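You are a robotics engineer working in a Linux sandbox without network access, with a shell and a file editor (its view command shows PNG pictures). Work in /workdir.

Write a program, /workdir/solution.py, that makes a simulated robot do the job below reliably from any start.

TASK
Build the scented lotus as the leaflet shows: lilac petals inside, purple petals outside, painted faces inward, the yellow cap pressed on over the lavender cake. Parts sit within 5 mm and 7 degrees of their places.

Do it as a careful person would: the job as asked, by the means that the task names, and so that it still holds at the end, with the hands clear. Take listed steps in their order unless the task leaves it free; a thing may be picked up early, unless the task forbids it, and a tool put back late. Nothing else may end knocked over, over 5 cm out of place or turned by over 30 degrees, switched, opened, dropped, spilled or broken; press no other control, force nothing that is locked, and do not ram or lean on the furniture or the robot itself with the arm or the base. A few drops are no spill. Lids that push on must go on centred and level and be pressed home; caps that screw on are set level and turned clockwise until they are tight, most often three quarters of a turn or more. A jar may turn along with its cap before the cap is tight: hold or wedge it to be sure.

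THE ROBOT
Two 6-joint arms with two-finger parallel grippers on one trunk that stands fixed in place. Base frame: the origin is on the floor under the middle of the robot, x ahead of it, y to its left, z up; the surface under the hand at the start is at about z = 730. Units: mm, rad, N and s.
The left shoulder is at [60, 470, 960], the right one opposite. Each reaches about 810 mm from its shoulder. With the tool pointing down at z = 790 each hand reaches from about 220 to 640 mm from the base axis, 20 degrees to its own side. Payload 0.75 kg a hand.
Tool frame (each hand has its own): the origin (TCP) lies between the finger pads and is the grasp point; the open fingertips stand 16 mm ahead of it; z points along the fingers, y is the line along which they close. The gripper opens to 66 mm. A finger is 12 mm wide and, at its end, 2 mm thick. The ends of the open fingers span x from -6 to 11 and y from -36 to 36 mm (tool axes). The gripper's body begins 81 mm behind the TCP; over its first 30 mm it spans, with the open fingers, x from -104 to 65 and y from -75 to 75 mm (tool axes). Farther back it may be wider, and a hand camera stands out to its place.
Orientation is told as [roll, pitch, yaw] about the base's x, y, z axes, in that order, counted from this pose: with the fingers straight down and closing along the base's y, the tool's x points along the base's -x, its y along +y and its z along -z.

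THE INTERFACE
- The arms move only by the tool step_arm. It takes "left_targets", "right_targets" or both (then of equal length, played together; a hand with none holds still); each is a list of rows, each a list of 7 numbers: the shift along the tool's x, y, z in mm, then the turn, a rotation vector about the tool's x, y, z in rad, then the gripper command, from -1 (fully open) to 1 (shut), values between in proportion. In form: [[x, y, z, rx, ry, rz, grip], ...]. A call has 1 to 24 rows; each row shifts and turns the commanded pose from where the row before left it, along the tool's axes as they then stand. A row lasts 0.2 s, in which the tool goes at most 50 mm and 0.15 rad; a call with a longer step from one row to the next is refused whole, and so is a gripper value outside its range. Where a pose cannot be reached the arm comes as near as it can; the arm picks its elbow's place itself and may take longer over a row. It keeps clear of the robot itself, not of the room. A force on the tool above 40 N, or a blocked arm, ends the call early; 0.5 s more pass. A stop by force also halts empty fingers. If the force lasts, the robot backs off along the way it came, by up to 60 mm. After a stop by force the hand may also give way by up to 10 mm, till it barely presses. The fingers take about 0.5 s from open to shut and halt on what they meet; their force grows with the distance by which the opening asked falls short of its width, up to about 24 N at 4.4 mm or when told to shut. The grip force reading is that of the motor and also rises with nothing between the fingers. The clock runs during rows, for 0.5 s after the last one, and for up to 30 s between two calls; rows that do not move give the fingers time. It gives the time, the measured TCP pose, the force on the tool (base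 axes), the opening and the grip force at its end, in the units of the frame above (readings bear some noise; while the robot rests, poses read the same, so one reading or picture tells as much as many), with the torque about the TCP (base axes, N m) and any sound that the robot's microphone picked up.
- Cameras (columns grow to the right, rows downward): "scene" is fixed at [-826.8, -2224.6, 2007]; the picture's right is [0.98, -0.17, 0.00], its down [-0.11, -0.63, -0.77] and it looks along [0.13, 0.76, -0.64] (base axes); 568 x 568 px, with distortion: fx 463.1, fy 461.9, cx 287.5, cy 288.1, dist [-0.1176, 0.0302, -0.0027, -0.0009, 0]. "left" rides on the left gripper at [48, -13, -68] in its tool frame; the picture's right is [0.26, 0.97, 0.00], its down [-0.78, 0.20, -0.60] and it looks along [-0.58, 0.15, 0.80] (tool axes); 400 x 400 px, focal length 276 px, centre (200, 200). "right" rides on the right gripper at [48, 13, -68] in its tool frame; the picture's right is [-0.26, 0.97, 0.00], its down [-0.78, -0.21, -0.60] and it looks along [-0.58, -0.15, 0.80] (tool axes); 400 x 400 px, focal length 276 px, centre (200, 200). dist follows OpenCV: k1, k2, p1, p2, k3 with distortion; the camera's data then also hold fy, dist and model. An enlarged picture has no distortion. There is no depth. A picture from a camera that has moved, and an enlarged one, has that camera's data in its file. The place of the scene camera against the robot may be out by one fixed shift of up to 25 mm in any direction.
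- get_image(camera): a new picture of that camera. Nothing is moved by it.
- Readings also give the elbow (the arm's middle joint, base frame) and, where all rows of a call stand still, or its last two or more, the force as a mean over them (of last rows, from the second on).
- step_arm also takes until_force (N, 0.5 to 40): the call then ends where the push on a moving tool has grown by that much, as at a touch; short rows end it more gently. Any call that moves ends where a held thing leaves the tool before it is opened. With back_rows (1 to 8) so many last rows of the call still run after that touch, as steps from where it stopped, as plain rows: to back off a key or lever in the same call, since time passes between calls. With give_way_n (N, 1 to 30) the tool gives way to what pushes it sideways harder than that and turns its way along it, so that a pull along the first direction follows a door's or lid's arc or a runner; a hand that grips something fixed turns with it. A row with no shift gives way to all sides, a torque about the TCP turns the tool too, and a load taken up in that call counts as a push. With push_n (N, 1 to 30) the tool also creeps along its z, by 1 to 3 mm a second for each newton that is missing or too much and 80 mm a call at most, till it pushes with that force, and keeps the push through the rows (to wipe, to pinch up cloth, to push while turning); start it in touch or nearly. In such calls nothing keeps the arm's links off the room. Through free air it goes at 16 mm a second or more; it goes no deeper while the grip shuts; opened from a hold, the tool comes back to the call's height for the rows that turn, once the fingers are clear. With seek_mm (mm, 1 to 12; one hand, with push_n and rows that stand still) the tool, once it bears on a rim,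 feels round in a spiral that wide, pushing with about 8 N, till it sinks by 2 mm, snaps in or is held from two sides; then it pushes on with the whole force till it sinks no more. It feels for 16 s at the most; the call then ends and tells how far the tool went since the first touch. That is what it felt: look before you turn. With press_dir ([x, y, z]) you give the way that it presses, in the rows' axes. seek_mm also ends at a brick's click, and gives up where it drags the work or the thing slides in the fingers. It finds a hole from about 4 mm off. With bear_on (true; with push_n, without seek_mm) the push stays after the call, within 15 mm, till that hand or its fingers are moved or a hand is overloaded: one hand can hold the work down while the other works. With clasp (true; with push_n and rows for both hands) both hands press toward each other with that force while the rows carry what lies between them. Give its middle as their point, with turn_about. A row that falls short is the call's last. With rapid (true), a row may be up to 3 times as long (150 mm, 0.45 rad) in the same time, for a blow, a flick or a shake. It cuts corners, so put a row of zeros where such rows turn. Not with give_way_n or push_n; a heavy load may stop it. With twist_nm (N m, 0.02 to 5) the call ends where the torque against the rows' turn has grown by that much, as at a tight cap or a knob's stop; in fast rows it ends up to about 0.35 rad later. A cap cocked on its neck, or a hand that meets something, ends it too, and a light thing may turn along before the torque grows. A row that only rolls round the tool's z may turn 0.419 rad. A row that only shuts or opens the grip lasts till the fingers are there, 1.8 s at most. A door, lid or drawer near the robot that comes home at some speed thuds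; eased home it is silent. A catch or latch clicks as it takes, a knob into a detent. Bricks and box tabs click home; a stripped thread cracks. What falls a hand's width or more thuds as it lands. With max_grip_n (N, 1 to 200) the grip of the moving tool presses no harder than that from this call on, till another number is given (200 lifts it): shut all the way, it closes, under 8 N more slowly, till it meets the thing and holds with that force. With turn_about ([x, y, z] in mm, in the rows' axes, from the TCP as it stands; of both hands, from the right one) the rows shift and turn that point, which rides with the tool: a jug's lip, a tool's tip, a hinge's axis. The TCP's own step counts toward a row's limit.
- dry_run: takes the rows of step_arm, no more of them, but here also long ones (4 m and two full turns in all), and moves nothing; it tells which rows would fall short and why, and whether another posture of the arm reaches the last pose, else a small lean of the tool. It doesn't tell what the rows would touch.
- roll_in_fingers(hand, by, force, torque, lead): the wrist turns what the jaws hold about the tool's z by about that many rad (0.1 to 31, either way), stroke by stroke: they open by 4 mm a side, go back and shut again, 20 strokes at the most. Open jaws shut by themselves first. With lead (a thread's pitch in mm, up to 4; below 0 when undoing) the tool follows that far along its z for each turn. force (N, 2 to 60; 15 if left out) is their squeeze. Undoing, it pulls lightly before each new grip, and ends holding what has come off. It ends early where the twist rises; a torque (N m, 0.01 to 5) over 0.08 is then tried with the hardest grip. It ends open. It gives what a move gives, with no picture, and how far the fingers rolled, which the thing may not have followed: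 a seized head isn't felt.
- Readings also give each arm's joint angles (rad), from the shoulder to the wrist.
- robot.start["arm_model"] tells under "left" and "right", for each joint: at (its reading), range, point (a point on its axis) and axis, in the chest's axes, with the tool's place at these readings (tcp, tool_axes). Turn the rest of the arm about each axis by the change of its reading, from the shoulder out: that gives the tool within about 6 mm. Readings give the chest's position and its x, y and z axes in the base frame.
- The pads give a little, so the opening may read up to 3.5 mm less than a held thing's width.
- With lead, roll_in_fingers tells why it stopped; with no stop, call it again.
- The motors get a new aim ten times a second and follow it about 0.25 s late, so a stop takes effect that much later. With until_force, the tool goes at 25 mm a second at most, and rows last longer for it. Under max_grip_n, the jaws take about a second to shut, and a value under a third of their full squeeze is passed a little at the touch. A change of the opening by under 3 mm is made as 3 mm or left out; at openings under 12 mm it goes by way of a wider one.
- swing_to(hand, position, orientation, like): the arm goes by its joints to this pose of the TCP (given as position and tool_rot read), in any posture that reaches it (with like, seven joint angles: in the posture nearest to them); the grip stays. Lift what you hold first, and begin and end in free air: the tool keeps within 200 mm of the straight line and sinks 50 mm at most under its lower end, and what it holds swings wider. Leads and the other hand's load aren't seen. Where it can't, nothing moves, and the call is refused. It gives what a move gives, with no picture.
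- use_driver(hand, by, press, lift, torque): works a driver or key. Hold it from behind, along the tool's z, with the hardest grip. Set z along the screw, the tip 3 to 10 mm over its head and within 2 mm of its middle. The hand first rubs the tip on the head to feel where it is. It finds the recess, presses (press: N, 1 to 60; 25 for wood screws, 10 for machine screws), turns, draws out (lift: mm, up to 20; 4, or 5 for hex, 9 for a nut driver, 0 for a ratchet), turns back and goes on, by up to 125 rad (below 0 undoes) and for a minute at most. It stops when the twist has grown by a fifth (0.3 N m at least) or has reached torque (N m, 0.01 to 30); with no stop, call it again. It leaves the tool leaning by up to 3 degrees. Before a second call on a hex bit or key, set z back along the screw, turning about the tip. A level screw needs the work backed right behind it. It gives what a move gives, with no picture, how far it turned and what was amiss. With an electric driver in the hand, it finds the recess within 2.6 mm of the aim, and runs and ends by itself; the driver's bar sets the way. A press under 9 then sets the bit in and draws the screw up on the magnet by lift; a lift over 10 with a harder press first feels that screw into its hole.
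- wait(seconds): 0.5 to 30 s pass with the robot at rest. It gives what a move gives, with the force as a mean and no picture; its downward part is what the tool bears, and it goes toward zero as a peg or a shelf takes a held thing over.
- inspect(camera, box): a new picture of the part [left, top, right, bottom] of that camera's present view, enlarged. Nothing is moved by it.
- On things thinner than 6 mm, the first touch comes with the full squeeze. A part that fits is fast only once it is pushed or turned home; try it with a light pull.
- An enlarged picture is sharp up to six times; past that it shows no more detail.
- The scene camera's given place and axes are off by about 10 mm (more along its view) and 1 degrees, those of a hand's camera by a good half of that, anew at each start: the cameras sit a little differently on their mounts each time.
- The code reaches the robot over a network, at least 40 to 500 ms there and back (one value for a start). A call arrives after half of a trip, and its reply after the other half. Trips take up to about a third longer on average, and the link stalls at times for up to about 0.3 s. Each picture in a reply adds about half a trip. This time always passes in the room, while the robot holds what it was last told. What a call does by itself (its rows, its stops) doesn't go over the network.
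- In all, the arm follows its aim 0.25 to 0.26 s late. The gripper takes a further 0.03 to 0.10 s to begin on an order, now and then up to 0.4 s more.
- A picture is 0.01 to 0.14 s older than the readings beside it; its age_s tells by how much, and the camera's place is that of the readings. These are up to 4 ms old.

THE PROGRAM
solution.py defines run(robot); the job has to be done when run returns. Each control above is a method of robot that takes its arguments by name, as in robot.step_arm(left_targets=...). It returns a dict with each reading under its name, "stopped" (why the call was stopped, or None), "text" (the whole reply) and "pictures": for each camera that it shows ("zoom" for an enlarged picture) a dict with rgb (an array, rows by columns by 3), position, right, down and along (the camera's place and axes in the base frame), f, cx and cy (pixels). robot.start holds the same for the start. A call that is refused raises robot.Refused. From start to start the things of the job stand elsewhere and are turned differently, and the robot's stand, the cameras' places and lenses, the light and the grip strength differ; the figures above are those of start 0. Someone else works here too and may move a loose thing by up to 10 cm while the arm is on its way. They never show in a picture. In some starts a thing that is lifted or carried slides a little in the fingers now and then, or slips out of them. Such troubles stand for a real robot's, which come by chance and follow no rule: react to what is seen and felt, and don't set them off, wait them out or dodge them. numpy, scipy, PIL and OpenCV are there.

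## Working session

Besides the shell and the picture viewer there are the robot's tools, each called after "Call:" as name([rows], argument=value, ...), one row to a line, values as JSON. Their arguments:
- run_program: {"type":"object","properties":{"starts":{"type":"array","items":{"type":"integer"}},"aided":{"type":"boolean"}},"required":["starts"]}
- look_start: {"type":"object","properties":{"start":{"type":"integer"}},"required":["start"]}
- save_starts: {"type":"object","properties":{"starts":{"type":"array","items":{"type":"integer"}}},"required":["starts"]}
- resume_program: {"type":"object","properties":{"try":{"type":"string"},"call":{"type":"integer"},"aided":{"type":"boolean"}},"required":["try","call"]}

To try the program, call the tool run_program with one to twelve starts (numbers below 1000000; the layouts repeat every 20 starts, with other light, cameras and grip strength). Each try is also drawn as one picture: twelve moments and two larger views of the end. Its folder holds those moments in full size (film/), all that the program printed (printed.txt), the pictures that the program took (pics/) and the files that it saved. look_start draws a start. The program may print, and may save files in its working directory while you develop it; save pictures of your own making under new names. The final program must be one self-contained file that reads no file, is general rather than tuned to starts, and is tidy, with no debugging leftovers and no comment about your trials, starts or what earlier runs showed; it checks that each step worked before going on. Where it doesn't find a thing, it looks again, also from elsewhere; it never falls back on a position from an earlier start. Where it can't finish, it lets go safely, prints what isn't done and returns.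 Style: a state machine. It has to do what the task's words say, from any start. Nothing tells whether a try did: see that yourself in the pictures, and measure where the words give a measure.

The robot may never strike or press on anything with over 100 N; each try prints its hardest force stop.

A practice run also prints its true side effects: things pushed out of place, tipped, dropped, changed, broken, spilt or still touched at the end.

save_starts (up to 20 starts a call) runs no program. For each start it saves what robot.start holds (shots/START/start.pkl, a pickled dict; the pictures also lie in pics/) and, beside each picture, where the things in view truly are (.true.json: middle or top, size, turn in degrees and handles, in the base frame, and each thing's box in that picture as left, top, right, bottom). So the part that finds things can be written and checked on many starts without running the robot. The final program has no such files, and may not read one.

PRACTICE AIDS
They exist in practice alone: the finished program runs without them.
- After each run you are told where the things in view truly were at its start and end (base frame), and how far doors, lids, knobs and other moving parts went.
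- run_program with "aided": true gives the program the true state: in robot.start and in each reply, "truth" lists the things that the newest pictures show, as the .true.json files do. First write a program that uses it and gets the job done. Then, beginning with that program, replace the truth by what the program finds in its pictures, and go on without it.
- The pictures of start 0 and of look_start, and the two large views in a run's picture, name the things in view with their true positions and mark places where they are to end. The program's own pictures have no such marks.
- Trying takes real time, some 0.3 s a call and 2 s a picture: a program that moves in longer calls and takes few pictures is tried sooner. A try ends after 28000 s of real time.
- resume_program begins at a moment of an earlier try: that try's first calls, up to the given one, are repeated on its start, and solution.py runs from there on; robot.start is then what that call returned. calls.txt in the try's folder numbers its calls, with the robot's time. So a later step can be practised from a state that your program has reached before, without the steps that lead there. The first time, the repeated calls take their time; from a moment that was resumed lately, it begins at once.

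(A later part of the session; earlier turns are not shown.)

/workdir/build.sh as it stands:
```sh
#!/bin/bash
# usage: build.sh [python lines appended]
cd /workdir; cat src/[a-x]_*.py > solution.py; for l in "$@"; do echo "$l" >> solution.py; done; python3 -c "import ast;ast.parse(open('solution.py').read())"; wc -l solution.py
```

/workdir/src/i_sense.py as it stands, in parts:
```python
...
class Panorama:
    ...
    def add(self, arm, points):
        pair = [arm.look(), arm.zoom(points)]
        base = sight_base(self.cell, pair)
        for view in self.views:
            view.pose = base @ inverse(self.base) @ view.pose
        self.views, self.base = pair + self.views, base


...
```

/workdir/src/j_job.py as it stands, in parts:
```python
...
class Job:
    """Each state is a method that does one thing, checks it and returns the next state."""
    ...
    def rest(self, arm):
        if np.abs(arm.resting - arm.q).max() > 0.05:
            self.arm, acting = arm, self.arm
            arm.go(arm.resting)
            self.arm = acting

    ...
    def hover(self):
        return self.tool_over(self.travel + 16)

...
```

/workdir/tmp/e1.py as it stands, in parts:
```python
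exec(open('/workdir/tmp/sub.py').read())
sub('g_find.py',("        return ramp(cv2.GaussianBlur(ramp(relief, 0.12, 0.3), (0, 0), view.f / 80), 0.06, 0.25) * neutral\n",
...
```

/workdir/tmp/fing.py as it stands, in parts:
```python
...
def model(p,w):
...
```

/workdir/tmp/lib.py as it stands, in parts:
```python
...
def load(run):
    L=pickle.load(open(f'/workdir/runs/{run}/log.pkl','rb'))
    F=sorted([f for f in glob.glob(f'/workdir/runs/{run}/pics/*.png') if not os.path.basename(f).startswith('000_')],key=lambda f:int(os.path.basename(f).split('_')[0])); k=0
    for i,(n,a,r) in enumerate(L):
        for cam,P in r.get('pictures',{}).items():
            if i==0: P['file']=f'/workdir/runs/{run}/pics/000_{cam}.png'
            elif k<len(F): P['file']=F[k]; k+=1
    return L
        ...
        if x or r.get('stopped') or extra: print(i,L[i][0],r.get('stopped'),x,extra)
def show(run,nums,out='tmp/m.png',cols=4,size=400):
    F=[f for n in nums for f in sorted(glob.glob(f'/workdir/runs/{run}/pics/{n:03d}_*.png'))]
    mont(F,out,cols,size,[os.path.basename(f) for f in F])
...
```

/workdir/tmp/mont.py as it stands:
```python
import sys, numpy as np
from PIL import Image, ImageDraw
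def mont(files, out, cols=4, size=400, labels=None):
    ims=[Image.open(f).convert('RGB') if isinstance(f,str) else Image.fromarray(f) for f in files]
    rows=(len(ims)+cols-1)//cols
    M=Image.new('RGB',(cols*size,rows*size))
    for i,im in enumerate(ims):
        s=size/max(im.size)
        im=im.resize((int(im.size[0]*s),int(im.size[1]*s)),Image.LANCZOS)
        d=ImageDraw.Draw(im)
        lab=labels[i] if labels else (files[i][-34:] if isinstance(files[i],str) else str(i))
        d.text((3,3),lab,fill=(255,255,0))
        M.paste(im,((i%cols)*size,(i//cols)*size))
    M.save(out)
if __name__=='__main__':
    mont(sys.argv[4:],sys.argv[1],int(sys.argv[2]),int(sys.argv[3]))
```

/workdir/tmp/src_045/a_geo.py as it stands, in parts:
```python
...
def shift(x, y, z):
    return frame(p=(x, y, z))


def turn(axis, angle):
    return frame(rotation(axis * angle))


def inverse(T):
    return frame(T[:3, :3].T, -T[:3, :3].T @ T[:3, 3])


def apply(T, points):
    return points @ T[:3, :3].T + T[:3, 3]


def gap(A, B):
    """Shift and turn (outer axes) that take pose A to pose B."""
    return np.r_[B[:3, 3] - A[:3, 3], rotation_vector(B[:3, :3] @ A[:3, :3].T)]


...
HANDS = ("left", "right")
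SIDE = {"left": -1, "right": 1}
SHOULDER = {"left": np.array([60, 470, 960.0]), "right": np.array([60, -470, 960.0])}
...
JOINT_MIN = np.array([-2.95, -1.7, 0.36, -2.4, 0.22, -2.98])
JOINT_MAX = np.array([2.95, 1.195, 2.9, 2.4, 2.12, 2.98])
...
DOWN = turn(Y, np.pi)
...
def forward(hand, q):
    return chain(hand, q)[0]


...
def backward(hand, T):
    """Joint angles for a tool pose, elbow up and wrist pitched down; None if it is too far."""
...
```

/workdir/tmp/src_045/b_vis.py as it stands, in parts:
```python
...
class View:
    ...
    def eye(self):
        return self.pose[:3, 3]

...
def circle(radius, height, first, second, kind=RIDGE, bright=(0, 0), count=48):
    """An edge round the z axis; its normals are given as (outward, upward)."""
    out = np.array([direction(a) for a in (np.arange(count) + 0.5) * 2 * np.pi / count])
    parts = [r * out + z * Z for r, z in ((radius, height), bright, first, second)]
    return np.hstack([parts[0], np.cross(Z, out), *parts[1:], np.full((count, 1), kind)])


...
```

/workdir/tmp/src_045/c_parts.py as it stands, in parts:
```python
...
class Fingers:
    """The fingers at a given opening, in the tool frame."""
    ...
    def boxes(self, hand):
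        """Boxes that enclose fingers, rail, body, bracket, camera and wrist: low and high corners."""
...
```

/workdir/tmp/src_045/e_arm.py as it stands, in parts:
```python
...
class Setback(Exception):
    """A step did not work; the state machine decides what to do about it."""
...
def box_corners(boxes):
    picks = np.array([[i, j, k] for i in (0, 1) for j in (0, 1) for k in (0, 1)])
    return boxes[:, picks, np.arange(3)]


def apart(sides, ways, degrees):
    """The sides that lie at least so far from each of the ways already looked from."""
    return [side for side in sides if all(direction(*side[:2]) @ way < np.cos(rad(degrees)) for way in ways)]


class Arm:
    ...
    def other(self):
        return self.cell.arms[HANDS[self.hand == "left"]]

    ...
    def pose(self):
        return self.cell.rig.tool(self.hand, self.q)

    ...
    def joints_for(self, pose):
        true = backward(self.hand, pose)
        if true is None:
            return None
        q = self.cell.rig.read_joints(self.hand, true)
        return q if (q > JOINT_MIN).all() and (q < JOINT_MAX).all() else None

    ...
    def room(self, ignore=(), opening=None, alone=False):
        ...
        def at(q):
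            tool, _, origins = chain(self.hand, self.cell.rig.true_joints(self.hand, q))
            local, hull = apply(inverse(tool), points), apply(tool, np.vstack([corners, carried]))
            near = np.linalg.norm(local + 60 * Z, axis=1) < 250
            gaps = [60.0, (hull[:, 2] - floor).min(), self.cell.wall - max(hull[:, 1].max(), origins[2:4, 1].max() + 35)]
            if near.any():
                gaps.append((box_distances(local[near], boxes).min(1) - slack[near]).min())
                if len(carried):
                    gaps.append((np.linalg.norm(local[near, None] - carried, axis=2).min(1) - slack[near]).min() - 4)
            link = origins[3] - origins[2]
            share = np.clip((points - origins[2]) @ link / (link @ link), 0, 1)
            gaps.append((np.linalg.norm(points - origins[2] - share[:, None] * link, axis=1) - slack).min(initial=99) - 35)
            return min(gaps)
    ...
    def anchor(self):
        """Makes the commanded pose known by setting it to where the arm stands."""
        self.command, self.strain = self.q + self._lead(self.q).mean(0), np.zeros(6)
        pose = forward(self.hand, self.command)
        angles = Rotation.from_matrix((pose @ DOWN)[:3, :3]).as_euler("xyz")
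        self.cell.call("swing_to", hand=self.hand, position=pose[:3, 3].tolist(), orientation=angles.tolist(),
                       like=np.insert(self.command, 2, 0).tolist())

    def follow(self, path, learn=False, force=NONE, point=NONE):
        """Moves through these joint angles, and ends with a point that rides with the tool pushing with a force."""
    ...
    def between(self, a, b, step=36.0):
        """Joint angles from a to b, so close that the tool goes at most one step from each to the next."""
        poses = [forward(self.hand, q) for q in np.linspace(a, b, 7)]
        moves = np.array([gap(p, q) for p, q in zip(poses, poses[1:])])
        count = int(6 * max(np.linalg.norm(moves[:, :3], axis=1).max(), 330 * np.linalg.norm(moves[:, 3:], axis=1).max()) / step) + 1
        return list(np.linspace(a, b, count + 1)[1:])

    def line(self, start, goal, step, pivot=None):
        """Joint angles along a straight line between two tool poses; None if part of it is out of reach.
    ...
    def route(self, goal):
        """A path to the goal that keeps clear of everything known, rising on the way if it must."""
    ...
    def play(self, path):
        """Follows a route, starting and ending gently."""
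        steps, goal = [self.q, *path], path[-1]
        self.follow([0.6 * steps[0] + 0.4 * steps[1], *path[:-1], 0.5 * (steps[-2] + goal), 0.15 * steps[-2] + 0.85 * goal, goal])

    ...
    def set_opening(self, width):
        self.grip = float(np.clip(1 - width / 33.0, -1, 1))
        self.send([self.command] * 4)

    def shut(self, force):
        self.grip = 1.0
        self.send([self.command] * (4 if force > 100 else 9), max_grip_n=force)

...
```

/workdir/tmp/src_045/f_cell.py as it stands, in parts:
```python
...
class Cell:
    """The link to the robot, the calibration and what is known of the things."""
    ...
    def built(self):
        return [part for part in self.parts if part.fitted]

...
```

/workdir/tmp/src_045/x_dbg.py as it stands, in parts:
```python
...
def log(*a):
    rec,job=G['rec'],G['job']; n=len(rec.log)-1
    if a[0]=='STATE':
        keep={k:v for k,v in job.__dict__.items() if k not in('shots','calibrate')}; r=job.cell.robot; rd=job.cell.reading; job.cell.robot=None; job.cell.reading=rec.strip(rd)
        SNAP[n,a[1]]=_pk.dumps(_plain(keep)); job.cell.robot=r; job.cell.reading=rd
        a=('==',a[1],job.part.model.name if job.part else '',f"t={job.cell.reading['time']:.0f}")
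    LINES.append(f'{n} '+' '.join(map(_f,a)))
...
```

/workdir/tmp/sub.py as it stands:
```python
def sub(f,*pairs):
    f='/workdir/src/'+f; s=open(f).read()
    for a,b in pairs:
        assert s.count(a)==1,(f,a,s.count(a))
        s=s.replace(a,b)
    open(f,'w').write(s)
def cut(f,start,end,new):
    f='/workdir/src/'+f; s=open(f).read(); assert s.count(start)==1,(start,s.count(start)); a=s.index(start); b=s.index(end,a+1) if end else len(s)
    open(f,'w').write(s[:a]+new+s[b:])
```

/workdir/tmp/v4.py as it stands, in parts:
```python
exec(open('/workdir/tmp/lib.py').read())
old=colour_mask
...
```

View /workdir/runs/046_start123/film.png

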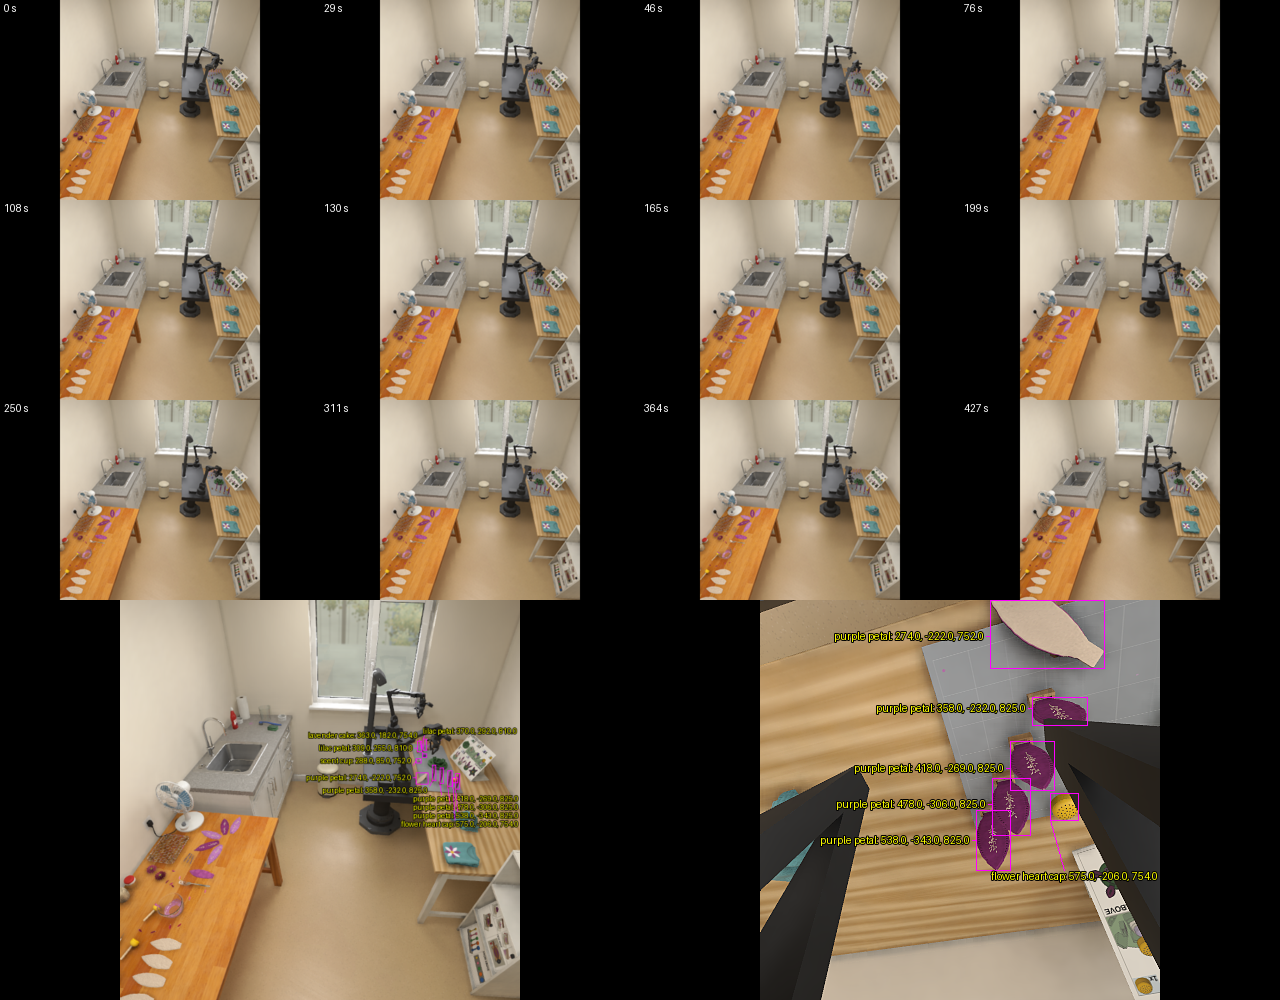

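```bash
cd /workdir && cat > tmp/probe_body.py <<'E'
def run(robot):
    cell=Cell(robot); rng=np.random.default_rng(1); out=[]
    for hand in HANDS:
        arm=cell.arms[hand]; arm.anchor(); arm.other.anchor()
        for a in cell.arms.values(): a.play(a.between(a.q,a.resting))
        start=forward(hand,arm.command); n=0
        while n<260:
            pos=np.array([rng.uniform(150,340),-SIDE[hand]*rng.uniform(-100,520),rng.uniform(750,1000)])
            R=turn(Z,rng.uniform(-np.pi,np.pi))@turn(Y,rng.uniform(0,0.9))@DOWN@turn(Z,rng.uniform(-np.pi,np.pi))
            T=shift(*pos)@R; q=backward(hand,T)
            if q is None or (q<JOINT_MIN+.05).any() or (q>JOINT_MAX-.05).any(): continue
            P=apply(T,box_corners(Fingers(66).boxes(hand)).reshape(-1,3))
            if not 60<P[:,0].min()<190: continue
            qs=np.linspace(arm.command,q,9); poses=[forward(hand,x) for x in qs]
            rows=[[*map(float,gap(np.eye(4),inverse(a)@b)),-1.0] for a,b in zip(poses,poses[1:])]
            try: r=robot.dry_run(**{hand+'_targets':rows})
            except robot.Refused as e: continue
            n+=1; out.append((hand,qs,r['text']))
    _pk.dump(out,open('probe.pkl','wb')); print(len(out),out[0][2][:300])
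E
./build.sh "$(cat tmp/probe_body.py)"
```

```text
2563 solution.py
```

Call:
run_program(starts=[123])

```text
start 123: the program crashed; ended at 5 s after 3 calls; force stops 0; side effects: none; picture: runs/047_start123/film.png
truly, at the start (base frame, mm): scent cup middle [288.0, 85.0, 752.0], turned 139.0 degrees; lavender cake middle [363.0, 182.0, 754.0], turned 166.0 degrees; lilac petal middle [308.0, 255.0, 810.0], turned -90.0 degrees; lilac petal middle [368.0, 292.0, 810.0], turned -90.0 degrees; lilac petal middle [428.0, 329.0, 810.0], turned -90.0 degrees; lilac petal middle [488.0, 366.0, 810.0], turned -90.0 degrees; lilac petal middle [548.0, 403.0, 810.0], turned -90.0 degrees; purple petal middle [301.0, -195.0, 825.0], turned -90.0 degrees; purple petal middle [361.0, -232.0, 825.0], turned -90.0 degrees; purple petal middle [421.0, -269.0, 825.0], turned -90.0 degrees; purple petal middle [481.0, -306.0, 825.0], turned -90.0 degrees; purple petal middle [541.0, -343.0, 825.0], turned -90.0 degrees; flower heart cap middle [575.0, -206.0, 754.0], turned -27.0 degrees; lotus base middle [465.0, 30.0, 764.0], turned -90.0 degrees; grey craft board middle [430.0, 30.0, 744.0], turned -90.0 degrees
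truly, at the end (base frame, mm): scent cup middle [288.0, 85.0, 752.0], turned 139.0 degrees; lavender cake middle [363.0, 182.0, 754.0], turned 166.0 degrees; lilac petal middle [308.0, 255.0, 810.0], turned -90.0 degrees; lilac petal middle [368.0, 292.0, 810.0], turned -90.0 degrees; lilac petal middle [428.0, 329.0, 810.0], turned -90.0 degrees; lilac petal middle [488.0, 366.0, 810.0], turned -90.0 degrees; lilac petal middle [548.0, 403.0, 810.0], turned -90.0 degrees; purple petal middle [301.0, -195.0, 825.0], turned -90.0 degrees; purple petal middle [361.0, -232.0, 825.0], turned -90.0 degrees; purple petal middle [421.0, -269.0, 825.0], turned -90.0 degrees; purple petal middle [481.0, -306.0, 825.0], turned -90.0 degrees; purple petal middle [541.0, -343.0, 825.0], turned -90.0 degrees; flower heart cap middle [575.0, -206.0, 754.0], turned -27.0 degrees; lotus base middle [465.0, 30.0, 764.0], turned -90.0 degrees; grey craft board middle [430.0, 30.0, 744.0], turned -90.0 degrees
Traceback (most recent call last):
  File "solution.py", line 2549, in run
    for a in cell.arms.values(): a.play(a.between(a.q,a.resting))
                                 ~~~~~~^^^^^^^^^^^^^^^^^^^^^^^^^^
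  File "solution.py", line 881, in play
    self.follow([0.6 * steps[0] + 0.4 * steps[1], *path[:-1], 0.5 * (steps[-2] + goal), 0.15 * steps[-2] + 0.85 * goal, goal])
    ~~~~~~~~~~~^^^^^^^^^^^^^^^^^^^^^^^^^^^^^^^^^^^^^^^^^^^^^^^^^^^^^^^^^^^^^^^^^^^^^^^^^^^^^^^^^^^^^^^^^^^^^^^^^^^^^^^^^^^^^^^
  File "solution.py", line 2530, in _logged
    MOVES.append(dict(n=len(G['rec'].log)-1,hand=a.hand,q0=q0,c0=c0,s0=s0,path=np.array(path),c1=a.command,q1=a.q,s1=a.strain,state=list(SNAP)[-1][1],trim=a.trim.copy(),load=a.load is not None))
                            ~^^^^^^^
KeyError: 'rec'
```

```bash
cd /workdir && ./build.sh "Arm.follow=_follow" "$(cat tmp/probe_body.py)"
```

```text
2564 solution.py
```

Call:
run_program(starts=[123])

```text
start 123: the program ran to its end; ended at 215 s after 528 calls; force stops 0; side effects: none; picture: runs/048_start123/film.png
truly, at the start (base frame, mm): scent cup middle [288.0, 85.0, 752.0], turned 139.0 degrees; lavender cake middle [363.0, 182.0, 754.0], turned 166.0 degrees; lilac petal middle [308.0, 255.0, 810.0], turned -90.0 degrees; lilac petal middle [368.0, 292.0, 810.0], turned -90.0 degrees; lilac petal middle [428.0, 329.0, 810.0], turned -90.0 degrees; lilac petal middle [488.0, 366.0, 810.0], turned -90.0 degrees; lilac petal middle [548.0, 403.0, 810.0], turned -90.0 degrees; purple petal middle [301.0, -195.0, 825.0], turned -90.0 degrees; purple petal middle [361.0, -232.0, 825.0], turned -90.0 degrees; purple petal middle [421.0, -269.0, 825.0], turned -90.0 degrees; purple petal middle [481.0, -306.0, 825.0], turned -90.0 degrees; purple petal middle [541.0, -343.0, 825.0], turned -90.0 degrees; flower heart cap middle [575.0, -206.0, 754.0], turned -27.0 degrees; lotus base middle [465.0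, 30.0, 764.0], turned -90.0 degrees; grey craft board middle [430.0, 30.0, 744.0], turned -90.0 degrees
truly, at the end (base frame, mm): scent cup middle [288.0, 85.0, 752.0], turned 139.0 degrees; lavender cake middle [363.0, 182.0, 754.0], turned 166.0 degrees; lilac petal middle [308.0, 255.0, 810.0], turned -90.0 degrees; lilac petal middle [368.0, 292.0, 810.0], turned -90.0 degrees; lilac petal middle [428.0, 329.0, 810.0], turned -90.0 degrees; lilac petal middle [488.0, 366.0, 810.0], turned -90.0 degrees; purple petal middle [301.0, -195.0, 825.0], turned -90.0 degrees; purple petal middle [361.0, -232.0, 825.0], turned -90.0 degrees; purple petal middle [421.0, -269.0, 825.0], turned -90.0 degrees; purple petal middle [481.0, -306.0, 825.0], turned -90.0 degrees; purple petal middle [541.0, -343.0, 825.0], turned -90.0 degrees; flower heart cap middle [575.0, -206.0, 754.0], turned -27.0 degrees
520 every row is in reach
```

```bash
cd /workdir && cat > tmp/b1.py <<'E'
exec(open('tmp/lib.py').read())
import re
D=pickle.load(open('runs/048_start123/probe.pkl','rb'))
print(Counter(re.sub(r'[\d.]+','#',t)[:90] for _,_,t in D).most_common(6))
S=[]
for hand,qs,t in D:
    hit='row 8: the arm would meet the robot' in t
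    if not hit and 'every row' not in t: continue
    T=forward(hand,qs[-1]); B=Fingers(66).boxes(hand)
    S.append((apply(T,box_corners(B).reshape(-1,3)),hit,hand,T))
print(len(S),sum(s[1] for s in S))
best=[]
for xf in range(80,200,5):
  for zt in range(840,1000,10):
    for zb in (600,760,800,840):
      for yw in (300,450,600):
        pr=np.array([((P[:,0]<xf)&(P[:,2]<zt)&(P[:,2]>zb)&(abs(P[:,1])<yw)).any() for P,*_ in S]); h=np.array([s[1] for s in S])
        best.append(((~pr&h).sum(),(pr&~h).sum(),xf,zt,zb,yw))
print(sorted(best,key=lambda b:b[0]+b[1])[:6]); print(sorted(best,key=lambda b:10*b[0]+b[1])[:6])
E
python3 tmp/b1.py
```

```text
[('every row is in reach', 390), ("left hand would fall short: row # (row #: the arm would meet the robot's body; short by # ", 53), ("right hand would fall short: row # (row #: the arm would meet the robot's body; short by #", 42), ("left hand would fall short: row #, # (row #: the arm would meet the robot's body; short by", 20), ("right hand would fall short: row #, # (row #: the arm would meet the robot's body; short b", 15)]
485 95
[(np.int64(17), np.int64(10), 170, 840, 600, 600), (np.int64(17), np.int64(10), 170, 840, 760, 600), (np.int64(17), np.int64(10), 170, 840, 800, 600), (np.int64(14), np.int64(16), 175, 840, 600, 600), (np.int64(14), np.int64(16), 175, 840, 760, 600), (np.int64(14), np.int64(16), 175, 840, 800, 600)]
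[(np.int64(1), np.int64(82), 180, 880, 600, 600), (np.int64(1), np.int64(82), 180, 880, 760, 600), (np.int64(2), np.int64(75), 175, 880, 600, 600), (np.int64(2), np.int64(75), 175, 880, 760, 600), (np.int64(2), np.int64(75), 175, 880, 800, 600), (np.int64(0), np.int64(100), 185, 880, 600, 600)]
```

```bash
cd /workdir && cat > tmp/b1.py <<'E'
exec(open('tmp/lib.py').read())
import re
D=pickle.load(open('runs/048_start123/probe.pkl','rb'))
S=[]
for hand,qs,t in D:
    hit='every row' not in t
    if hit and not re.search(r'8 \(row',t): continue
    T=forward(hand,qs[-1]); B=Fingers(66).boxes(hand)
    S.append((apply(T,box_corners(B).reshape(-1,3)),hit,hand,T,t))
print(len(S),sum(s[1] for s in S))
h=np.array([s[1] for s in S]); A=np.array([s[0] for s in S]); best=[]
for xf in range(140,220,5):
  for zt in range(780,900,5):
      for yw in (300,450,500,550,700):
        pr=((A[...,0]<xf)&(A[...,2]<zt)&(abs(A[...,1])<yw)).any(1)
        best.append((int((~pr&h).sum()),int((pr&~h).sum()),xf,zt,yw))
print(sorted(best,key=lambda b:b[0]+b[1])[:4]); print(sorted(best,key=lambda b:10*b[0]+b[1])[:4])
im=np.full((600,600,3),255,np.uint8)
for P,hit,*_ in S:
    if not hit:
        for p in P: cv2.circle(im,(int((p[0]-50)*2),int((1020-p[2])*2)),1,(0,160,0),-1)
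for x in range(50,350,50): cv2.putText(im,str(x),((x-50)*2,595),0,.4,(0,0,0)); cv2.line(im,((x-50)*2,0),((x-50)*2,600),(200,200,200))
for z in range(750,1020,50): cv2.putText(im,str(z),(0,(1020-z)*2),0,.4,(0,0,0)); cv2.line(im,(0,(1020-z)*2),(600,(1020-z)*2),(200,200,200))
cv2.imwrite('tmp/m.png',im)
xf,zt,yw=sorted(best,key=lambda b:b[0]+b[1])[0][2:]
for P,hit,hand,T,t in S:
    if hit and not ((P[:,0]<xf)&(P[:,2]<zt)).any(): print(hand,T[:3,3].round(),P[P[:,0].argmin()].round(),t[25:110])
E
python3 tmp/b1.py
```

```text
520 130
[(19, 4, 175, 830, 700), (21, 4, 175, 830, 550), (22, 4, 175, 830, 500), (23, 4, 170, 835, 700)]
[(0, 94, 180, 885, 550), (0, 94, 180, 885, 700), (2, 82, 180, 880, 550), (2, 82, 180, 880, 700)]
left [170. 293. 845.] [ 96. 345. 910.] t: row 8 (row 8: the arm would meet the robot's body; short by 21.0 mm and 0.175 rad;
left [164. 497. 885.] [ 81. 558. 962.] t: row 7, 8 (row 7: the arm would meet the robot's body; short by 14.0 mm and 0.07 ra
left [191. 208. 774.] [164. 229. 915.] t: row 8 (row 8: the arm would meet the robot's body; short by 9.0 mm and 0.07 rad; a
left [175. 200. 840.] [139. 172. 899.] t: row 8 (row 8: the arm would meet the robot's body; short by 4.0 mm and 0.0 rad; no
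left [200. 499. 849.] [ 76. 433. 962.] t: row 8 (row 8: the arm would meet the robot's body; short by 34.0 mm and 0.384 rad;
left [251. 436. 768.] [147. 469. 863.] t: row 8 (row 8: the arm would meet the robot's body; short by 14.0 mm and 0.122 rad;
left [190. 216. 830.] [143. 240. 904.] t: row 8 (row 8: the arm would meet the robot's body; short by 7.0 mm and 0.0 rad; no
left [161. 406. 892.] [ 79. 398. 993.] t: row 8 (row 8: the arm would meet the robot's body; short by 31.0 mm and 0.227 rad;
right [ 196. -422.  877.] [ 137. -418.  922.] rt: row 8 (row 8: the arm would meet the robot's body; short by 10.0 mm and 0.035 rad
right [160. -24. 853.] [121. -31. 859.] rt: row 8 (row 8: the arm would meet the robot's body; short by 4.0 mm and 0.017 rad;
right [ 209. -504.  872.] [ 122. -494.  969.] rt: row 8 (row 8: the arm would meet the robot's body; short by 9.0 mm and 0.052 rad;
right [ 268. -504.  832.] [ 103. -518.  904.] rt: row 8 (row 8: the arm would meet the robot's body; short by 53.0 mm and 0.506 rad
right [ 177. -454.  892.] [  90. -476. 1113.] rt: row 8 (row 8: the arm would meet the robot's body; short by 15.0 mm and 0.035 rad
right [ 162. -503.  891.] [  88. -560.  949.] rt: row 7, 8 (row 7: the arm would meet the robot's body; short by 8.0 mm and 0.07 ra
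right [ 179. -485.  890.] [ 130. -426.  938.] rt: row 8 (row 8: the arm would meet the robot's body; short by 12.0 mm and 0.035 rad
right [ 169. -391.  863.] [ 119. -389.  918.] rt: row 8 (row 8: the arm would meet the robot's body; short by 24.0 mm and 0.105 rad
right [ 206. -484.  904.] [  60. -470. 1009.] rt: row 8 (row 8: the arm would meet the robot's body; short by 23.0 mm and 0.349 rad
right [ 271. -501.  763.] [ 158. -500.  904.] rt: row 8 (row 8: the arm would meet the robot's body; short by 13.0 mm and 0.105 rad
right [ 181. -517.  882.] [  70. -564. 1016.] rt: row 8 (row 8: the arm would meet the robot's body; short by 29.0 mm and 0.209 rad
```

View /workdir/tmp/m.png

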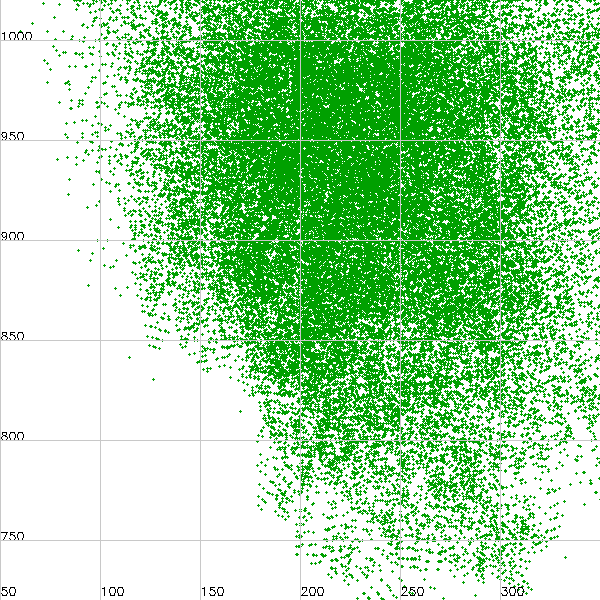

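```bash
cd /workdir && cat >> tmp/b1.py <<'E'
print('----')
best=[]
R=np.hypot(A[...,0]-60,abs(A[...,1])-470)
for xf in (175,180,185):
  for zt in (830,835,840,845):
    for r in range(70,130,5):
      for zs in (900,930,960,1000,1050):
        pr=(((A[...,0]<xf)&(A[...,2]<zt))|((R<r)&(A[...,2]<zs))).any(1)
        best.append((int((~pr&h).sum()),int((pr&~h).sum()),xf,zt,r,zs))
print(sorted(best,key=lambda b:b[0]+b[1])[:4]); print(sorted(best,key=lambda b:10*b[0]+b[1])[:4])
E
python3 tmp/b1.py | sed -n '/----/,$p'
```

```text
----
[(6, 4, 175, 830, 100, 900), (5, 5, 175, 830, 105, 900), (8, 4, 175, 830, 95, 900), (4, 8, 175, 830, 110, 900)]
[(0, 23, 180, 835, 110, 900), (1, 17, 180, 830, 110, 900), (0, 27, 180, 835, 105, 930), (0, 28, 180, 840, 110, 900)]
```

```bash
cd /workdir && python3 - <<'E'
exec(open('tmp/sub.py').read())
sub('e_arm.py',
('''            if near.any():
''','''            gaps.append(3 * trunk_room(self.hand, hull))
            if near.any():
'''),
('''def apart(''','''def trunk_room(hand, points):
    """How far the points keep from the robot's deck and from the column under the arm's shoulder."""
    column = np.linalg.norm((points - SHOULDER[hand])[:, :2], axis=1)
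    return min(np.maximum(points[:, 0] - 178, points[:, 2] - 835).min(), np.maximum(column - 110, points[:, 2] - 900).min())


def apart('''))
E
cat > tmp/drop3.py <<'E'
_carry=Job.carry
def _rng(self): return np.random.default_rng(int(abs(self.cell.robot.start['left_position'][0]*1000+self.cell.robot.start['right_position'][1]*77)))
def carry(self):
    u,f=_rng(self).uniform(0.1,1.0,2); n=3+int(_rng(self).integers(0,10))
    if not G.get('dropped') and len(self.cell.built())==n:
        G['dropped']=self.part; arm=self.arm=self.grasp.arm; self.rest(arm.other)
        path=arm.route(arm.joints_for(self.hover())); arm.follow(path[:max(2,int(f*len(path)))])
        log('DROP',self.part.model.name,f,(arm.pose@self.held)[:3,3]); print('DROP',n,self.part.model.name,round(f,2),(arm.pose@self.held)[:3,3].round())
        arm.set_opening(arm.opening+14); arm.shut(20); arm.anchor()
        raise Setback('dropped on purpose')
    return _carry(self)
Job.carry=carry
_seen=set(); _print=print
def print(*a):
    if a[:2] not in _seen: _seen.add(a[:2]); _print(*a)
E
./build.sh "$(cat tmp/drop3.py)"
```

```text
2566 solution.py
```

Call:
run_program(starts=[120,121,122,123,125,128,129,132])

```text
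start 120: the program ran to its end; ended at 1300 s after 674 calls; force stops 0; side effects: none; picture: runs/049_start120/film.png
truly, at the start (base frame, mm): scent cup middle [455.0, 189.0, 752.0], turned 164.0 degrees; lavender cake middle [514.0, 219.0, 754.0], turned 73.0 degrees; lilac petal middle [308.0, 255.0, 810.0], turned -90.0 degrees; lilac petal middle [368.0, 292.0, 810.0], turned -90.0 degrees; lilac petal middle [428.0, 329.0, 810.0], turned -90.0 degrees; lilac petal middle [488.0, 366.0, 810.0], turned -90.0 degrees; lilac petal middle [548.0, 403.0, 810.0], turned -90.0 degrees; purple petal middle [301.0, -195.0, 825.0], turned -90.0 degrees; purple petal middle [361.0, -232.0, 825.0], turned -90.0 degrees; purple petal middle [421.0, -269.0, 825.0], turned -90.0 degrees; purple petal middle [481.0, -306.0, 825.0], turned -90.0 degrees; purple petal middle [541.0, -343.0, 825.0], turned -90.0 degrees; flower heart cap middle [329.0, -321.0, 754.0], turned -47.0 degrees; lotus base middle [465.0, 30.0, 764.0], turned -90.0 degrees; grey craft board middle [430.0, 30.0, 744.0], turned -90.0 degrees; scented lotus leaflet middle [731.0, 67.0, 863.0], turned -87.0 degrees
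truly, at the end (base frame, mm): scent cup middle [460.0, 22.0, 776.0], turned -86.0 degrees; lilac petal middle [478.0, 75.0, 833.0], turned -18.0 degrees; lilac petal middle [417.0, 54.0, 833.0], turned 54.0 degrees; lilac petal middle [417.0, -10.0, 833.0], turned 126.0 degrees; lilac petal middle [478.0, -30.0, 833.0], turned -162.0 degrees; lilac petal middle [516.0, 23.0, 833.0], turned -90.0 degrees; purple petal middle [552.0, 90.0, 835.0], turned -54.0 degrees; purple petal middle [554.0, -43.0, 835.0], turned -126.0 degrees; purple petal middle [434.0, -238.0, 756.0], turned -154.0 degrees; purple petal middle [427.0, -86.0, 835.0], turned 162.0 degrees; flower heart cap middle [460.0, 22.0, 798.0], turned -177.0 degrees
DROP 11 purple petal 0.79 [ 427. -119.  792.]
Setback: dropped on purpose None
Setback: the purple petal is not where it was None
Setback: no arm can get at the purple petal None
Not done: a purple petal is not built in
last: 671 == stop purple petal t=1288 built 12

start 121: the program ran to its end; ended at 1350 s after 673 calls; force stops 0; side effects: none; picture: runs/049_start121/film.png
truly, at the start (base frame, mm): scent cup middle [314.0, 340.0, 752.0], turned -128.0 degrees; lavender cake middle [349.0, 220.0, 754.0], turned -21.0 degrees; lilac petal middle [308.0, 255.0, 810.0], turned -90.0 degrees; lilac petal middle [368.0, 292.0, 810.0], turned -90.0 degrees; lilac petal middle [428.0, 329.0, 810.0], turned -90.0 degrees; lilac petal middle [488.0, 366.0, 810.0], turned -90.0 degrees; lilac petal middle [548.0, 403.0, 810.0], turned -90.0 degrees; purple petal middle [301.0, -195.0, 825.0], turned -90.0 degrees; purple petal middle [361.0, -232.0, 825.0], turned -90.0 degrees; purple petal middle [421.0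, -269.0, 825.0], turned -90.0 degrees; purple petal middle [481.0, -306.0, 825.0], turned -90.0 degrees; purple petal middle [541.0, -343.0, 825.0], turned -90.0 degrees; flower heart cap middle [465.0, -132.0, 754.0], turned -61.0 degrees; lotus base middle [465.0, 30.0, 764.0], turned -90.0 degrees; grey craft board middle [430.0, 30.0, 744.0], turned -90.0 degrees; scented lotus leaflet middle [742.0, 122.0, 863.0], turned -89.0 degrees
truly, at the end (base frame, mm): scent cup middle [463.0, 21.0, 776.0], turned -119.0 degrees; lilac petal middle [481.0, 74.0, 833.0], turned -19.0 degrees; lilac petal middle [419.0, 55.0, 833.0], turned 53.0 degrees; lilac petal middle [419.0, -10.0, 833.0], turned 125.0 degrees; lilac petal middle [480.0, -30.0, 833.0], turned -163.0 degrees; lilac petal middle [518.0, 21.0, 833.0], turned -91.0 degrees; purple petal middle [430.0, 130.0, 835.0], turned 17.0 degrees; purple petal middle [543.0, -156.0, 741.0], turned -163.0 degrees; purple petal middle [556.0, 87.0, 835.0], turned -55.0 degrees; purple petal middle [555.0, -46.0, 835.0], turned -127.0 degrees; purple petal middle [427.0, -86.0, 835.0], turned 161.0 degrees; flower heart cap middle [463.0, 21.0, 798.0], turned -153.0 degrees
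Setback: the right arm was stopped: stopped in row 8 (right hand): the held thing left the tool; the commanded pose is  None
DROP 9 purple petal 0.82 [396. -91. 796.]
Setback: dropped on purpose None
Setback: no arm can get at the purple petal None
Not done: a purple petal is not built in
last: 671 == stop purple petal t=1340 built 12

start 122: the program ran to its end; ended at 861 s after 374 calls; force stops 0; side effects: none; picture: runs/049_start122/film.png
truly, at the start (base frame, mm): scent cup middle [506.0, 282.0, 752.0], turned 91.0 degrees; lavender cake middle [584.0, 333.0, 754.0], turned -136.0 degrees; lilac petal middle [358.0, 305.0, 810.0], turned -90.0 degrees; lilac petal middle [418.0, 342.0, 810.0], turned -90.0 degrees; lilac petal middle [478.0, 379.0, 810.0], turned -90.0 degrees; lilac petal middle [538.0, 416.0, 810.0], turned -90.0 degrees; lilac petal middle [598.0, 453.0, 810.0], turned -90.0 degrees; purple petal middle [351.0, -145.0, 825.0], turned -90.0 degrees; purple petal middle [411.0, -182.0, 825.0], turned -90.0 degrees; purple petal middle [471.0, -219.0, 825.0], turned -90.0 degrees; purple petal middle [531.0, -256.0, 825.0], turned -90.0 degrees; purple petal middle [591.0, -293.0, 825.0], turned -90.0 degrees; flower heart cap middle [472.0, -75.0, 754.0], turned 153.0 degrees; grey craft board middle [480.0, 80.0, 744.0], turned -90.0 degrees; lotus base middle [515.0, 80.0, 764.0], turned -90.0 degrees
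truly, at the end (base frame, mm): scent cup middle [517.0, 86.0, 776.0], turned 73.0 degrees; lilac petal middle [391.0, 289.0, 741.0], turned -176.0 degrees; lilac petal middle [535.0, 34.0, 833.0], turned -162.0 degrees; lilac petal middle [573.0, 86.0, 833.0], turned -90.0 degrees; lilac petal middle [535.0, 138.0, 833.0], turned -18.0 degrees; lilac petal middle [473.0, 118.0, 833.0], turned 54.0 degrees; purple petal middle [348.0, -145.0, 825.0], turned -90.0 degrees; purple petal middle [408.0, -182.0, 825.0], turned -90.0 degrees; purple petal middle [468.0, -219.0, 825.0], turned -90.0 degrees; purple petal middle [528.0, -256.0, 825.0], turned -90.0 degrees; purple petal middle [588.0, -293.0, 825.0], turned -90.0 degrees; flower heart cap middle [517.0, 86.0, 798.0], turned 16.0 degrees
DROP 3 lilac petal 0.49 [417. 207. 821.]
Setback: dropped on purpose None
Setback: no arm can get at the lilac petal None
Not done: a lilac petal is not built in; a purple petal is not built in; a purple petal is not built in; a purple petal is not built in; a purple petal is not built in; a purple petal is not built in
last: 373 == stop lilac petal t=857 built 7

start 123: the program ran to its end; ended at 1487 s after 657 calls; force stops 0; side effects: none; picture: runs/049_start123/film.png
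truly, at the start (base frame, mm): scent cup middle [288.0, 85.0, 752.0], turned 139.0 degrees; lavender cake middle [363.0, 182.0, 754.0], turned 166.0 degrees; lilac petal middle [308.0, 255.0, 810.0], turned -90.0 degrees; lilac petal middle [368.0, 292.0, 810.0], turned -90.0 degrees; lilac petal middle [428.0, 329.0, 810.0], turned -90.0 degrees; lilac petal middle [488.0, 366.0, 810.0], turned -90.0 degrees; lilac petal middle [548.0, 403.0, 810.0], turned -90.0 degrees; purple petal middle [301.0, -195.0, 825.0], turned -90.0 degrees; purple petal middle [361.0, -232.0, 825.0], turned -90.0 degrees; purple petal middle [421.0, -269.0, 825.0], turned -90.0 degrees; purple petal middle [481.0, -306.0, 825.0], turned -90.0 degrees; purple petal middle [541.0, -343.0, 825.0], turned -90.0 degrees; flower heart cap middle [575.0, -206.0, 754.0], turned -27.0 degrees; lotus base middle [465.0, 30.0, 764.0], turned -90.0 degrees; grey craft board middle [430.0, 30.0, 744.0], turned -90.0 degrees
truly, at the end (base frame, mm): scent cup middle [464.0, 24.0, 776.0], turned 19.0 degrees; lilac petal middle [419.0, 56.0, 833.0], turned 54.0 degrees; lilac petal middle [419.0, -8.0, 833.0], turned 126.0 degrees; lilac petal middle [480.0, -28.0, 833.0], turned -162.0 degrees; lilac petal middle [519.0, 23.0, 833.0], turned -90.0 degrees; lilac petal middle [481.0, 76.0, 833.0], turned -18.0 degrees; purple petal middle [350.0, 23.0, 835.0], turned 90.0 degrees; purple petal middle [443.0, -143.0, 741.0], turned 75.0 degrees; purple petal middle [429.0, 132.0, 835.0], turned 18.0 degrees; purple petal middle [556.0, 91.0, 835.0], turned -54.0 degrees; purple petal middle [556.0, -43.0, 835.0], turned -126.0 degrees; flower heart cap middle [464.0, 24.0, 798.0], turned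 19.0 degrees
DROP 9 purple petal 0.56 [ 349. -146.  805.]
Setback: dropped on purpose None
Setback: the purple petal does not show in the hand None
Setback: no arm can get at the purple petal None
Not done: a purple petal is not built in
last: 656 == stop purple petal t=1482 built 12

start 125: the program ran to its end; ended at 716 s after 383 calls; force stops 0; side effects: none; picture: runs/049_start125/film.png
truly, at the start (base frame, mm): scent cup middle [596.0, 365.0, 752.0], turned 36.0 degrees; lavender cake middle [446.0, 266.0, 754.0], turned 36.0 degrees; lilac petal middle [308.0, 305.0, 810.0], turned -90.0 degrees; lilac petal middle [368.0, 342.0, 810.0], turned -90.0 degrees; lilac petal middle [428.0, 379.0, 810.0], turned -90.0 degrees; lilac petal middle [487.0, 416.0, 810.0], turned -90.0 degrees; lilac petal middle [548.0, 453.0, 810.0], turned -90.0 degrees; purple petal middle [301.0, -145.0, 825.0], turned -90.0 degrees; purple petal middle [361.0, -182.0, 825.0], turned -90.0 degrees; purple petal middle [421.0, -219.0, 825.0], turned -90.0 degrees; purple petal middle [481.0, -256.0, 825.0], turned -90.0 degrees; purple petal middle [541.0, -293.0, 825.0], turned -90.0 degrees; flower heart cap middle [382.0, -109.0, 754.0], turned 110.0 degrees; lotus base middle [465.0, 80.0, 764.0], turned -90.0 degrees; grey craft board middle [430.0, 80.0, 744.0], turned -90.0 degrees
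truly, at the end (base frame, mm): scent cup middle [463.0, 84.0, 776.0], turned 160.0 degrees; lilac petal middle [309.0, 162.0, 741.0], turned 127.0 degrees; lilac petal middle [480.0, 32.0, 833.0], turned -162.0 degrees; lilac petal middle [518.0, 84.0, 833.0], turned -90.0 degrees; lilac petal middle [481.0, 136.0, 833.0], turned -18.0 degrees; lilac petal middle [419.0, 117.0, 833.0], turned 54.0 degrees; purple petal middle [298.0, -145.0, 825.0], turned -90.0 degrees; purple petal middle [358.0, -182.0, 825.0], turned -90.0 degrees; purple petal middle [418.0, -219.0, 825.0], turned -90.0 degrees; purple petal middle [478.0, -256.0, 825.0], turned -90.0 degrees; purple petal middle [538.0, -293.0, 825.0], turned -90.0 degrees; flower heart cap middle [463.0, 84.0, 798.0], turned 44.0 degrees
DROP 3 lilac petal 0.73 [392. 166. 847.]
Setback: dropped on purpose None
Setback: no arm can get at the lilac petal None
Not done: a lilac petal is not built in; a purple petal is not built in; a purple petal is not built in; a purple petal is not built in; a purple petal is not built in; a purple petal is not built in
last: 382 == stop lilac petal t=712 built 7

start 128: the program ran to its end; ended at 1612 s after 748 calls; force stops 0; side effects: none; picture: runs/049_start128/film.png
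truly, at the start (base frame, mm): scent cup middle [361.0, 367.0, 752.0], turned -36.0 degrees; lavender cake middle [593.0, 341.0, 754.0], turned -20.0 degrees; lilac petal middle [308.0, 255.0, 810.0], turned -90.0 degrees; lilac petal middle [368.0, 292.0, 810.0], turned -90.0 degrees; lilac petal middle [428.0, 329.0, 810.0], turned -90.0 degrees; lilac petal middle [488.0, 366.0, 810.0], turned -90.0 degrees; lilac petal middle [548.0, 403.0, 810.0], turned -90.0 degrees; purple petal middle [301.0, -195.0, 825.0], turned -90.0 degrees; purple petal middle [361.0, -232.0, 825.0], turned -90.0 degrees; purple petal middle [421.0, -269.0, 825.0], turned -90.0 degrees; purple petal middle [481.0, -306.0, 825.0], turned -90.0 degrees; purple petal middle [541.0, -343.0, 825.0], turned -90.0 degrees; flower heart cap middle [295.0, 4.0, 754.0], turned -91.0 degrees; lotus base middle [465.0, 30.0, 764.0], turned -90.0 degrees; grey craft board middle [430.0, 30.0, 744.0], turned -90.0 degrees; scented lotus leaflet middle [758.0, 83.0, 863.0], turned -88.0 degrees
truly, at the end (base frame, mm): scent cup middle [463.0, 26.0, 776.0], turned 22.0 degrees; lilac petal middle [418.0, 58.0, 833.0], turned 55.0 degrees; lilac petal middle [419.0, -7.0, 833.0], turned 127.0 degrees; lilac petal middle [481.0, -26.0, 833.0], turned -161.0 degrees; lilac petal middle [518.0, 26.0, 833.0], turned -89.0 degrees; lilac petal middle [479.0, 78.0, 833.0], turned -17.0 degrees; purple petal middle [349.0, 24.0, 835.0], turned 91.0 degrees; purple petal middle [426.0, 133.0, 835.0], turned 19.0 degrees; purple petal middle [554.0, 94.0, 835.0], turned -53.0 degrees; purple petal middle [556.0, -40.0, 835.0], turned -125.0 degrees; purple petal middle [430.0, -83.0, 835.0], turned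 163.0 degrees; flower heart cap middle [463.0, 26.0, 798.0], turned -70.0 degrees
DROP 4 lilac petal 0.24 [379. 243. 796.]
Setback: dropped on purpose None
The lotus is built.
last: 746 == stop purple petal t=1604 built 13

start 129: the program ran to its end; ended at 996 s after 439 calls; force stops 0; side effects: none; picture: runs/049_start129/film.png
truly, at the start (base frame, mm): scent cup middle [399.0, 386.0, 752.0], turned 84.0 degrees; lilac petal middle [358.0, 255.0, 810.0], turned -90.0 degrees; lilac petal middle [418.0, 292.0, 810.0], turned -90.0 degrees; lilac petal middle [478.0, 329.0, 810.0], turned -90.0 degrees; lilac petal middle [538.0, 366.0, 810.0], turned -90.0 degrees; lilac petal middle [598.0, 403.0, 810.0], turned -90.0 degrees; purple petal middle [351.0, -195.0, 825.0], turned -90.0 degrees; purple petal middle [411.0, -232.0, 825.0], turned -90.0 degrees; purple petal middle [471.0, -269.0, 825.0], turned -90.0 degrees; purple petal middle [531.0, -306.0, 825.0], turned -90.0 degrees; purple petal middle [591.0, -343.0, 825.0], turned -90.0 degrees; flower heart cap middle [450.0, -136.0, 754.0], turned 36.0 degrees; grey craft board middle [480.0, 30.0, 744.0], turned -90.0 degrees; lotus base middle [515.0, 30.0, 764.0], turned -90.0 degrees
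truly, at the end (base frame, mm): scent cup middle [505.0, 33.0, 776.0], turned -102.0 degrees; lilac petal middle [399.0, 236.0, 751.0], turned -172.0 degrees; lilac petal middle [523.0, -19.0, 833.0], turned -162.0 degrees; lilac petal middle [560.0, 33.0, 833.0], turned -90.0 degrees; lilac petal middle [521.0, 85.0, 833.0], turned -18.0 degrees; lilac petal middle [461.0, 65.0, 833.0], turned 54.0 degrees; purple petal middle [348.0, -195.0, 825.0], turned -90.0 degrees; purple petal middle [408.0, -232.0, 825.0], turned -90.0 degrees; purple petal middle [468.0, -269.0, 825.0], turned -90.0 degrees; purple petal middle [528.0, -306.0, 825.0], turned -90.0 degrees; purple petal middle [588.0, -343.0, 825.0], turned -90.0 degrees; flower heart cap middle [505.0, 33.0, 798.0], turned -177.0 degrees
Setback: the yellow cap is not where it was None
DROP 3 lilac petal 0.48 [413. 162. 818.]
Setback: dropped on purpose None
Setback: no arm can get at the lilac petal None
Not done: a lilac petal is not built in; a purple petal is not built in; a purple petal is not built in; a purple petal is not built in; a purple petal is not built in; a purple petal is not built in
last: 438 == stop lilac petal t=992 built 7

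start 132: the program ran to its end; ended at 1150 s after 620 calls; force stops 0; side effects: none; picture: runs/049_start132/film.png
truly, at the start (base frame, mm): scent cup middle [485.0, 452.0, 749.0], turned 17.0 degrees; lavender cake middle [498.0, 228.0, 754.0], turned -152.0 degrees; lilac petal middle [308.0, 255.0, 810.0], turned -90.0 degrees; lilac petal middle [368.0, 292.0, 810.0], turned -90.0 degrees; lilac petal middle [428.0, 329.0, 810.0], turned -90.0 degrees; lilac petal middle [488.0, 366.0, 810.0], turned -90.0 degrees; lilac petal middle [548.0, 403.0, 810.0], turned -90.0 degrees; purple petal middle [301.0, -195.0, 825.0], turned -90.0 degrees; purple petal middle [361.0, -232.0, 825.0], turned -90.0 degrees; purple petal middle [421.0, -269.0, 825.0], turned -90.0 degrees; purple petal middle [481.0, -306.0, 825.0], turned -90.0 degrees; purple petal middle [541.0, -343.0, 825.0], turned -90.0 degrees; flower heart cap middle [449.0, -197.0, 754.0], turned 68.0 degrees; lotus base middle [465.0, 30.0, 764.0], turned -90.0 degrees; grey craft board middle [430.0, 30.0, 744.0], turned -90.0 degrees; scented lotus leaflet middle [765.0, 43.0, 863.0], turned -85.0 degrees
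truly, at the end (base frame, mm): scent cup middle [457.0, 33.0, 776.0], turned 77.0 degrees; lilac petal middle [474.0, -18.0, 833.0], turned -161.0 degrees; lilac petal middle [511.0, 34.0, 833.0], turned -89.0 degrees; lilac petal middle [472.0, 86.0, 833.0], turned -17.0 degrees; lilac petal middle [388.0, -18.0, 768.0], turned -33.0 degrees; lilac petal middle [351.0, 32.0, 823.0], turned -89.0 degrees; purple petal middle [298.0, -195.0, 825.0], turned -90.0 degrees; purple petal middle [358.0, -232.0, 825.0], turned -90.0 degrees; purple petal middle [418.0, -269.0, 825.0], turned -90.0 degrees; purple petal middle [478.0, -306.0, 825.0], turned -90.0 degrees; purple petal middle [538.0, -343.0, 825.0], turned -90.0 degrees; flower heart cap middle [457.0, 33.0, 798.0], turned 82.0 degrees
DROP 6 lilac petal 0.99 [418.  68. 845.]
Setback: dropped on purpose None
Not done: a lilac petal is not built in; a lilac petal is not built in; a purple petal is not built in; a purple petal is not built in; a purple petal is not built in; a purple petal is not built in; a purple petal is not built in
last: 617 == stop lilac petal t=1137 built 6
```

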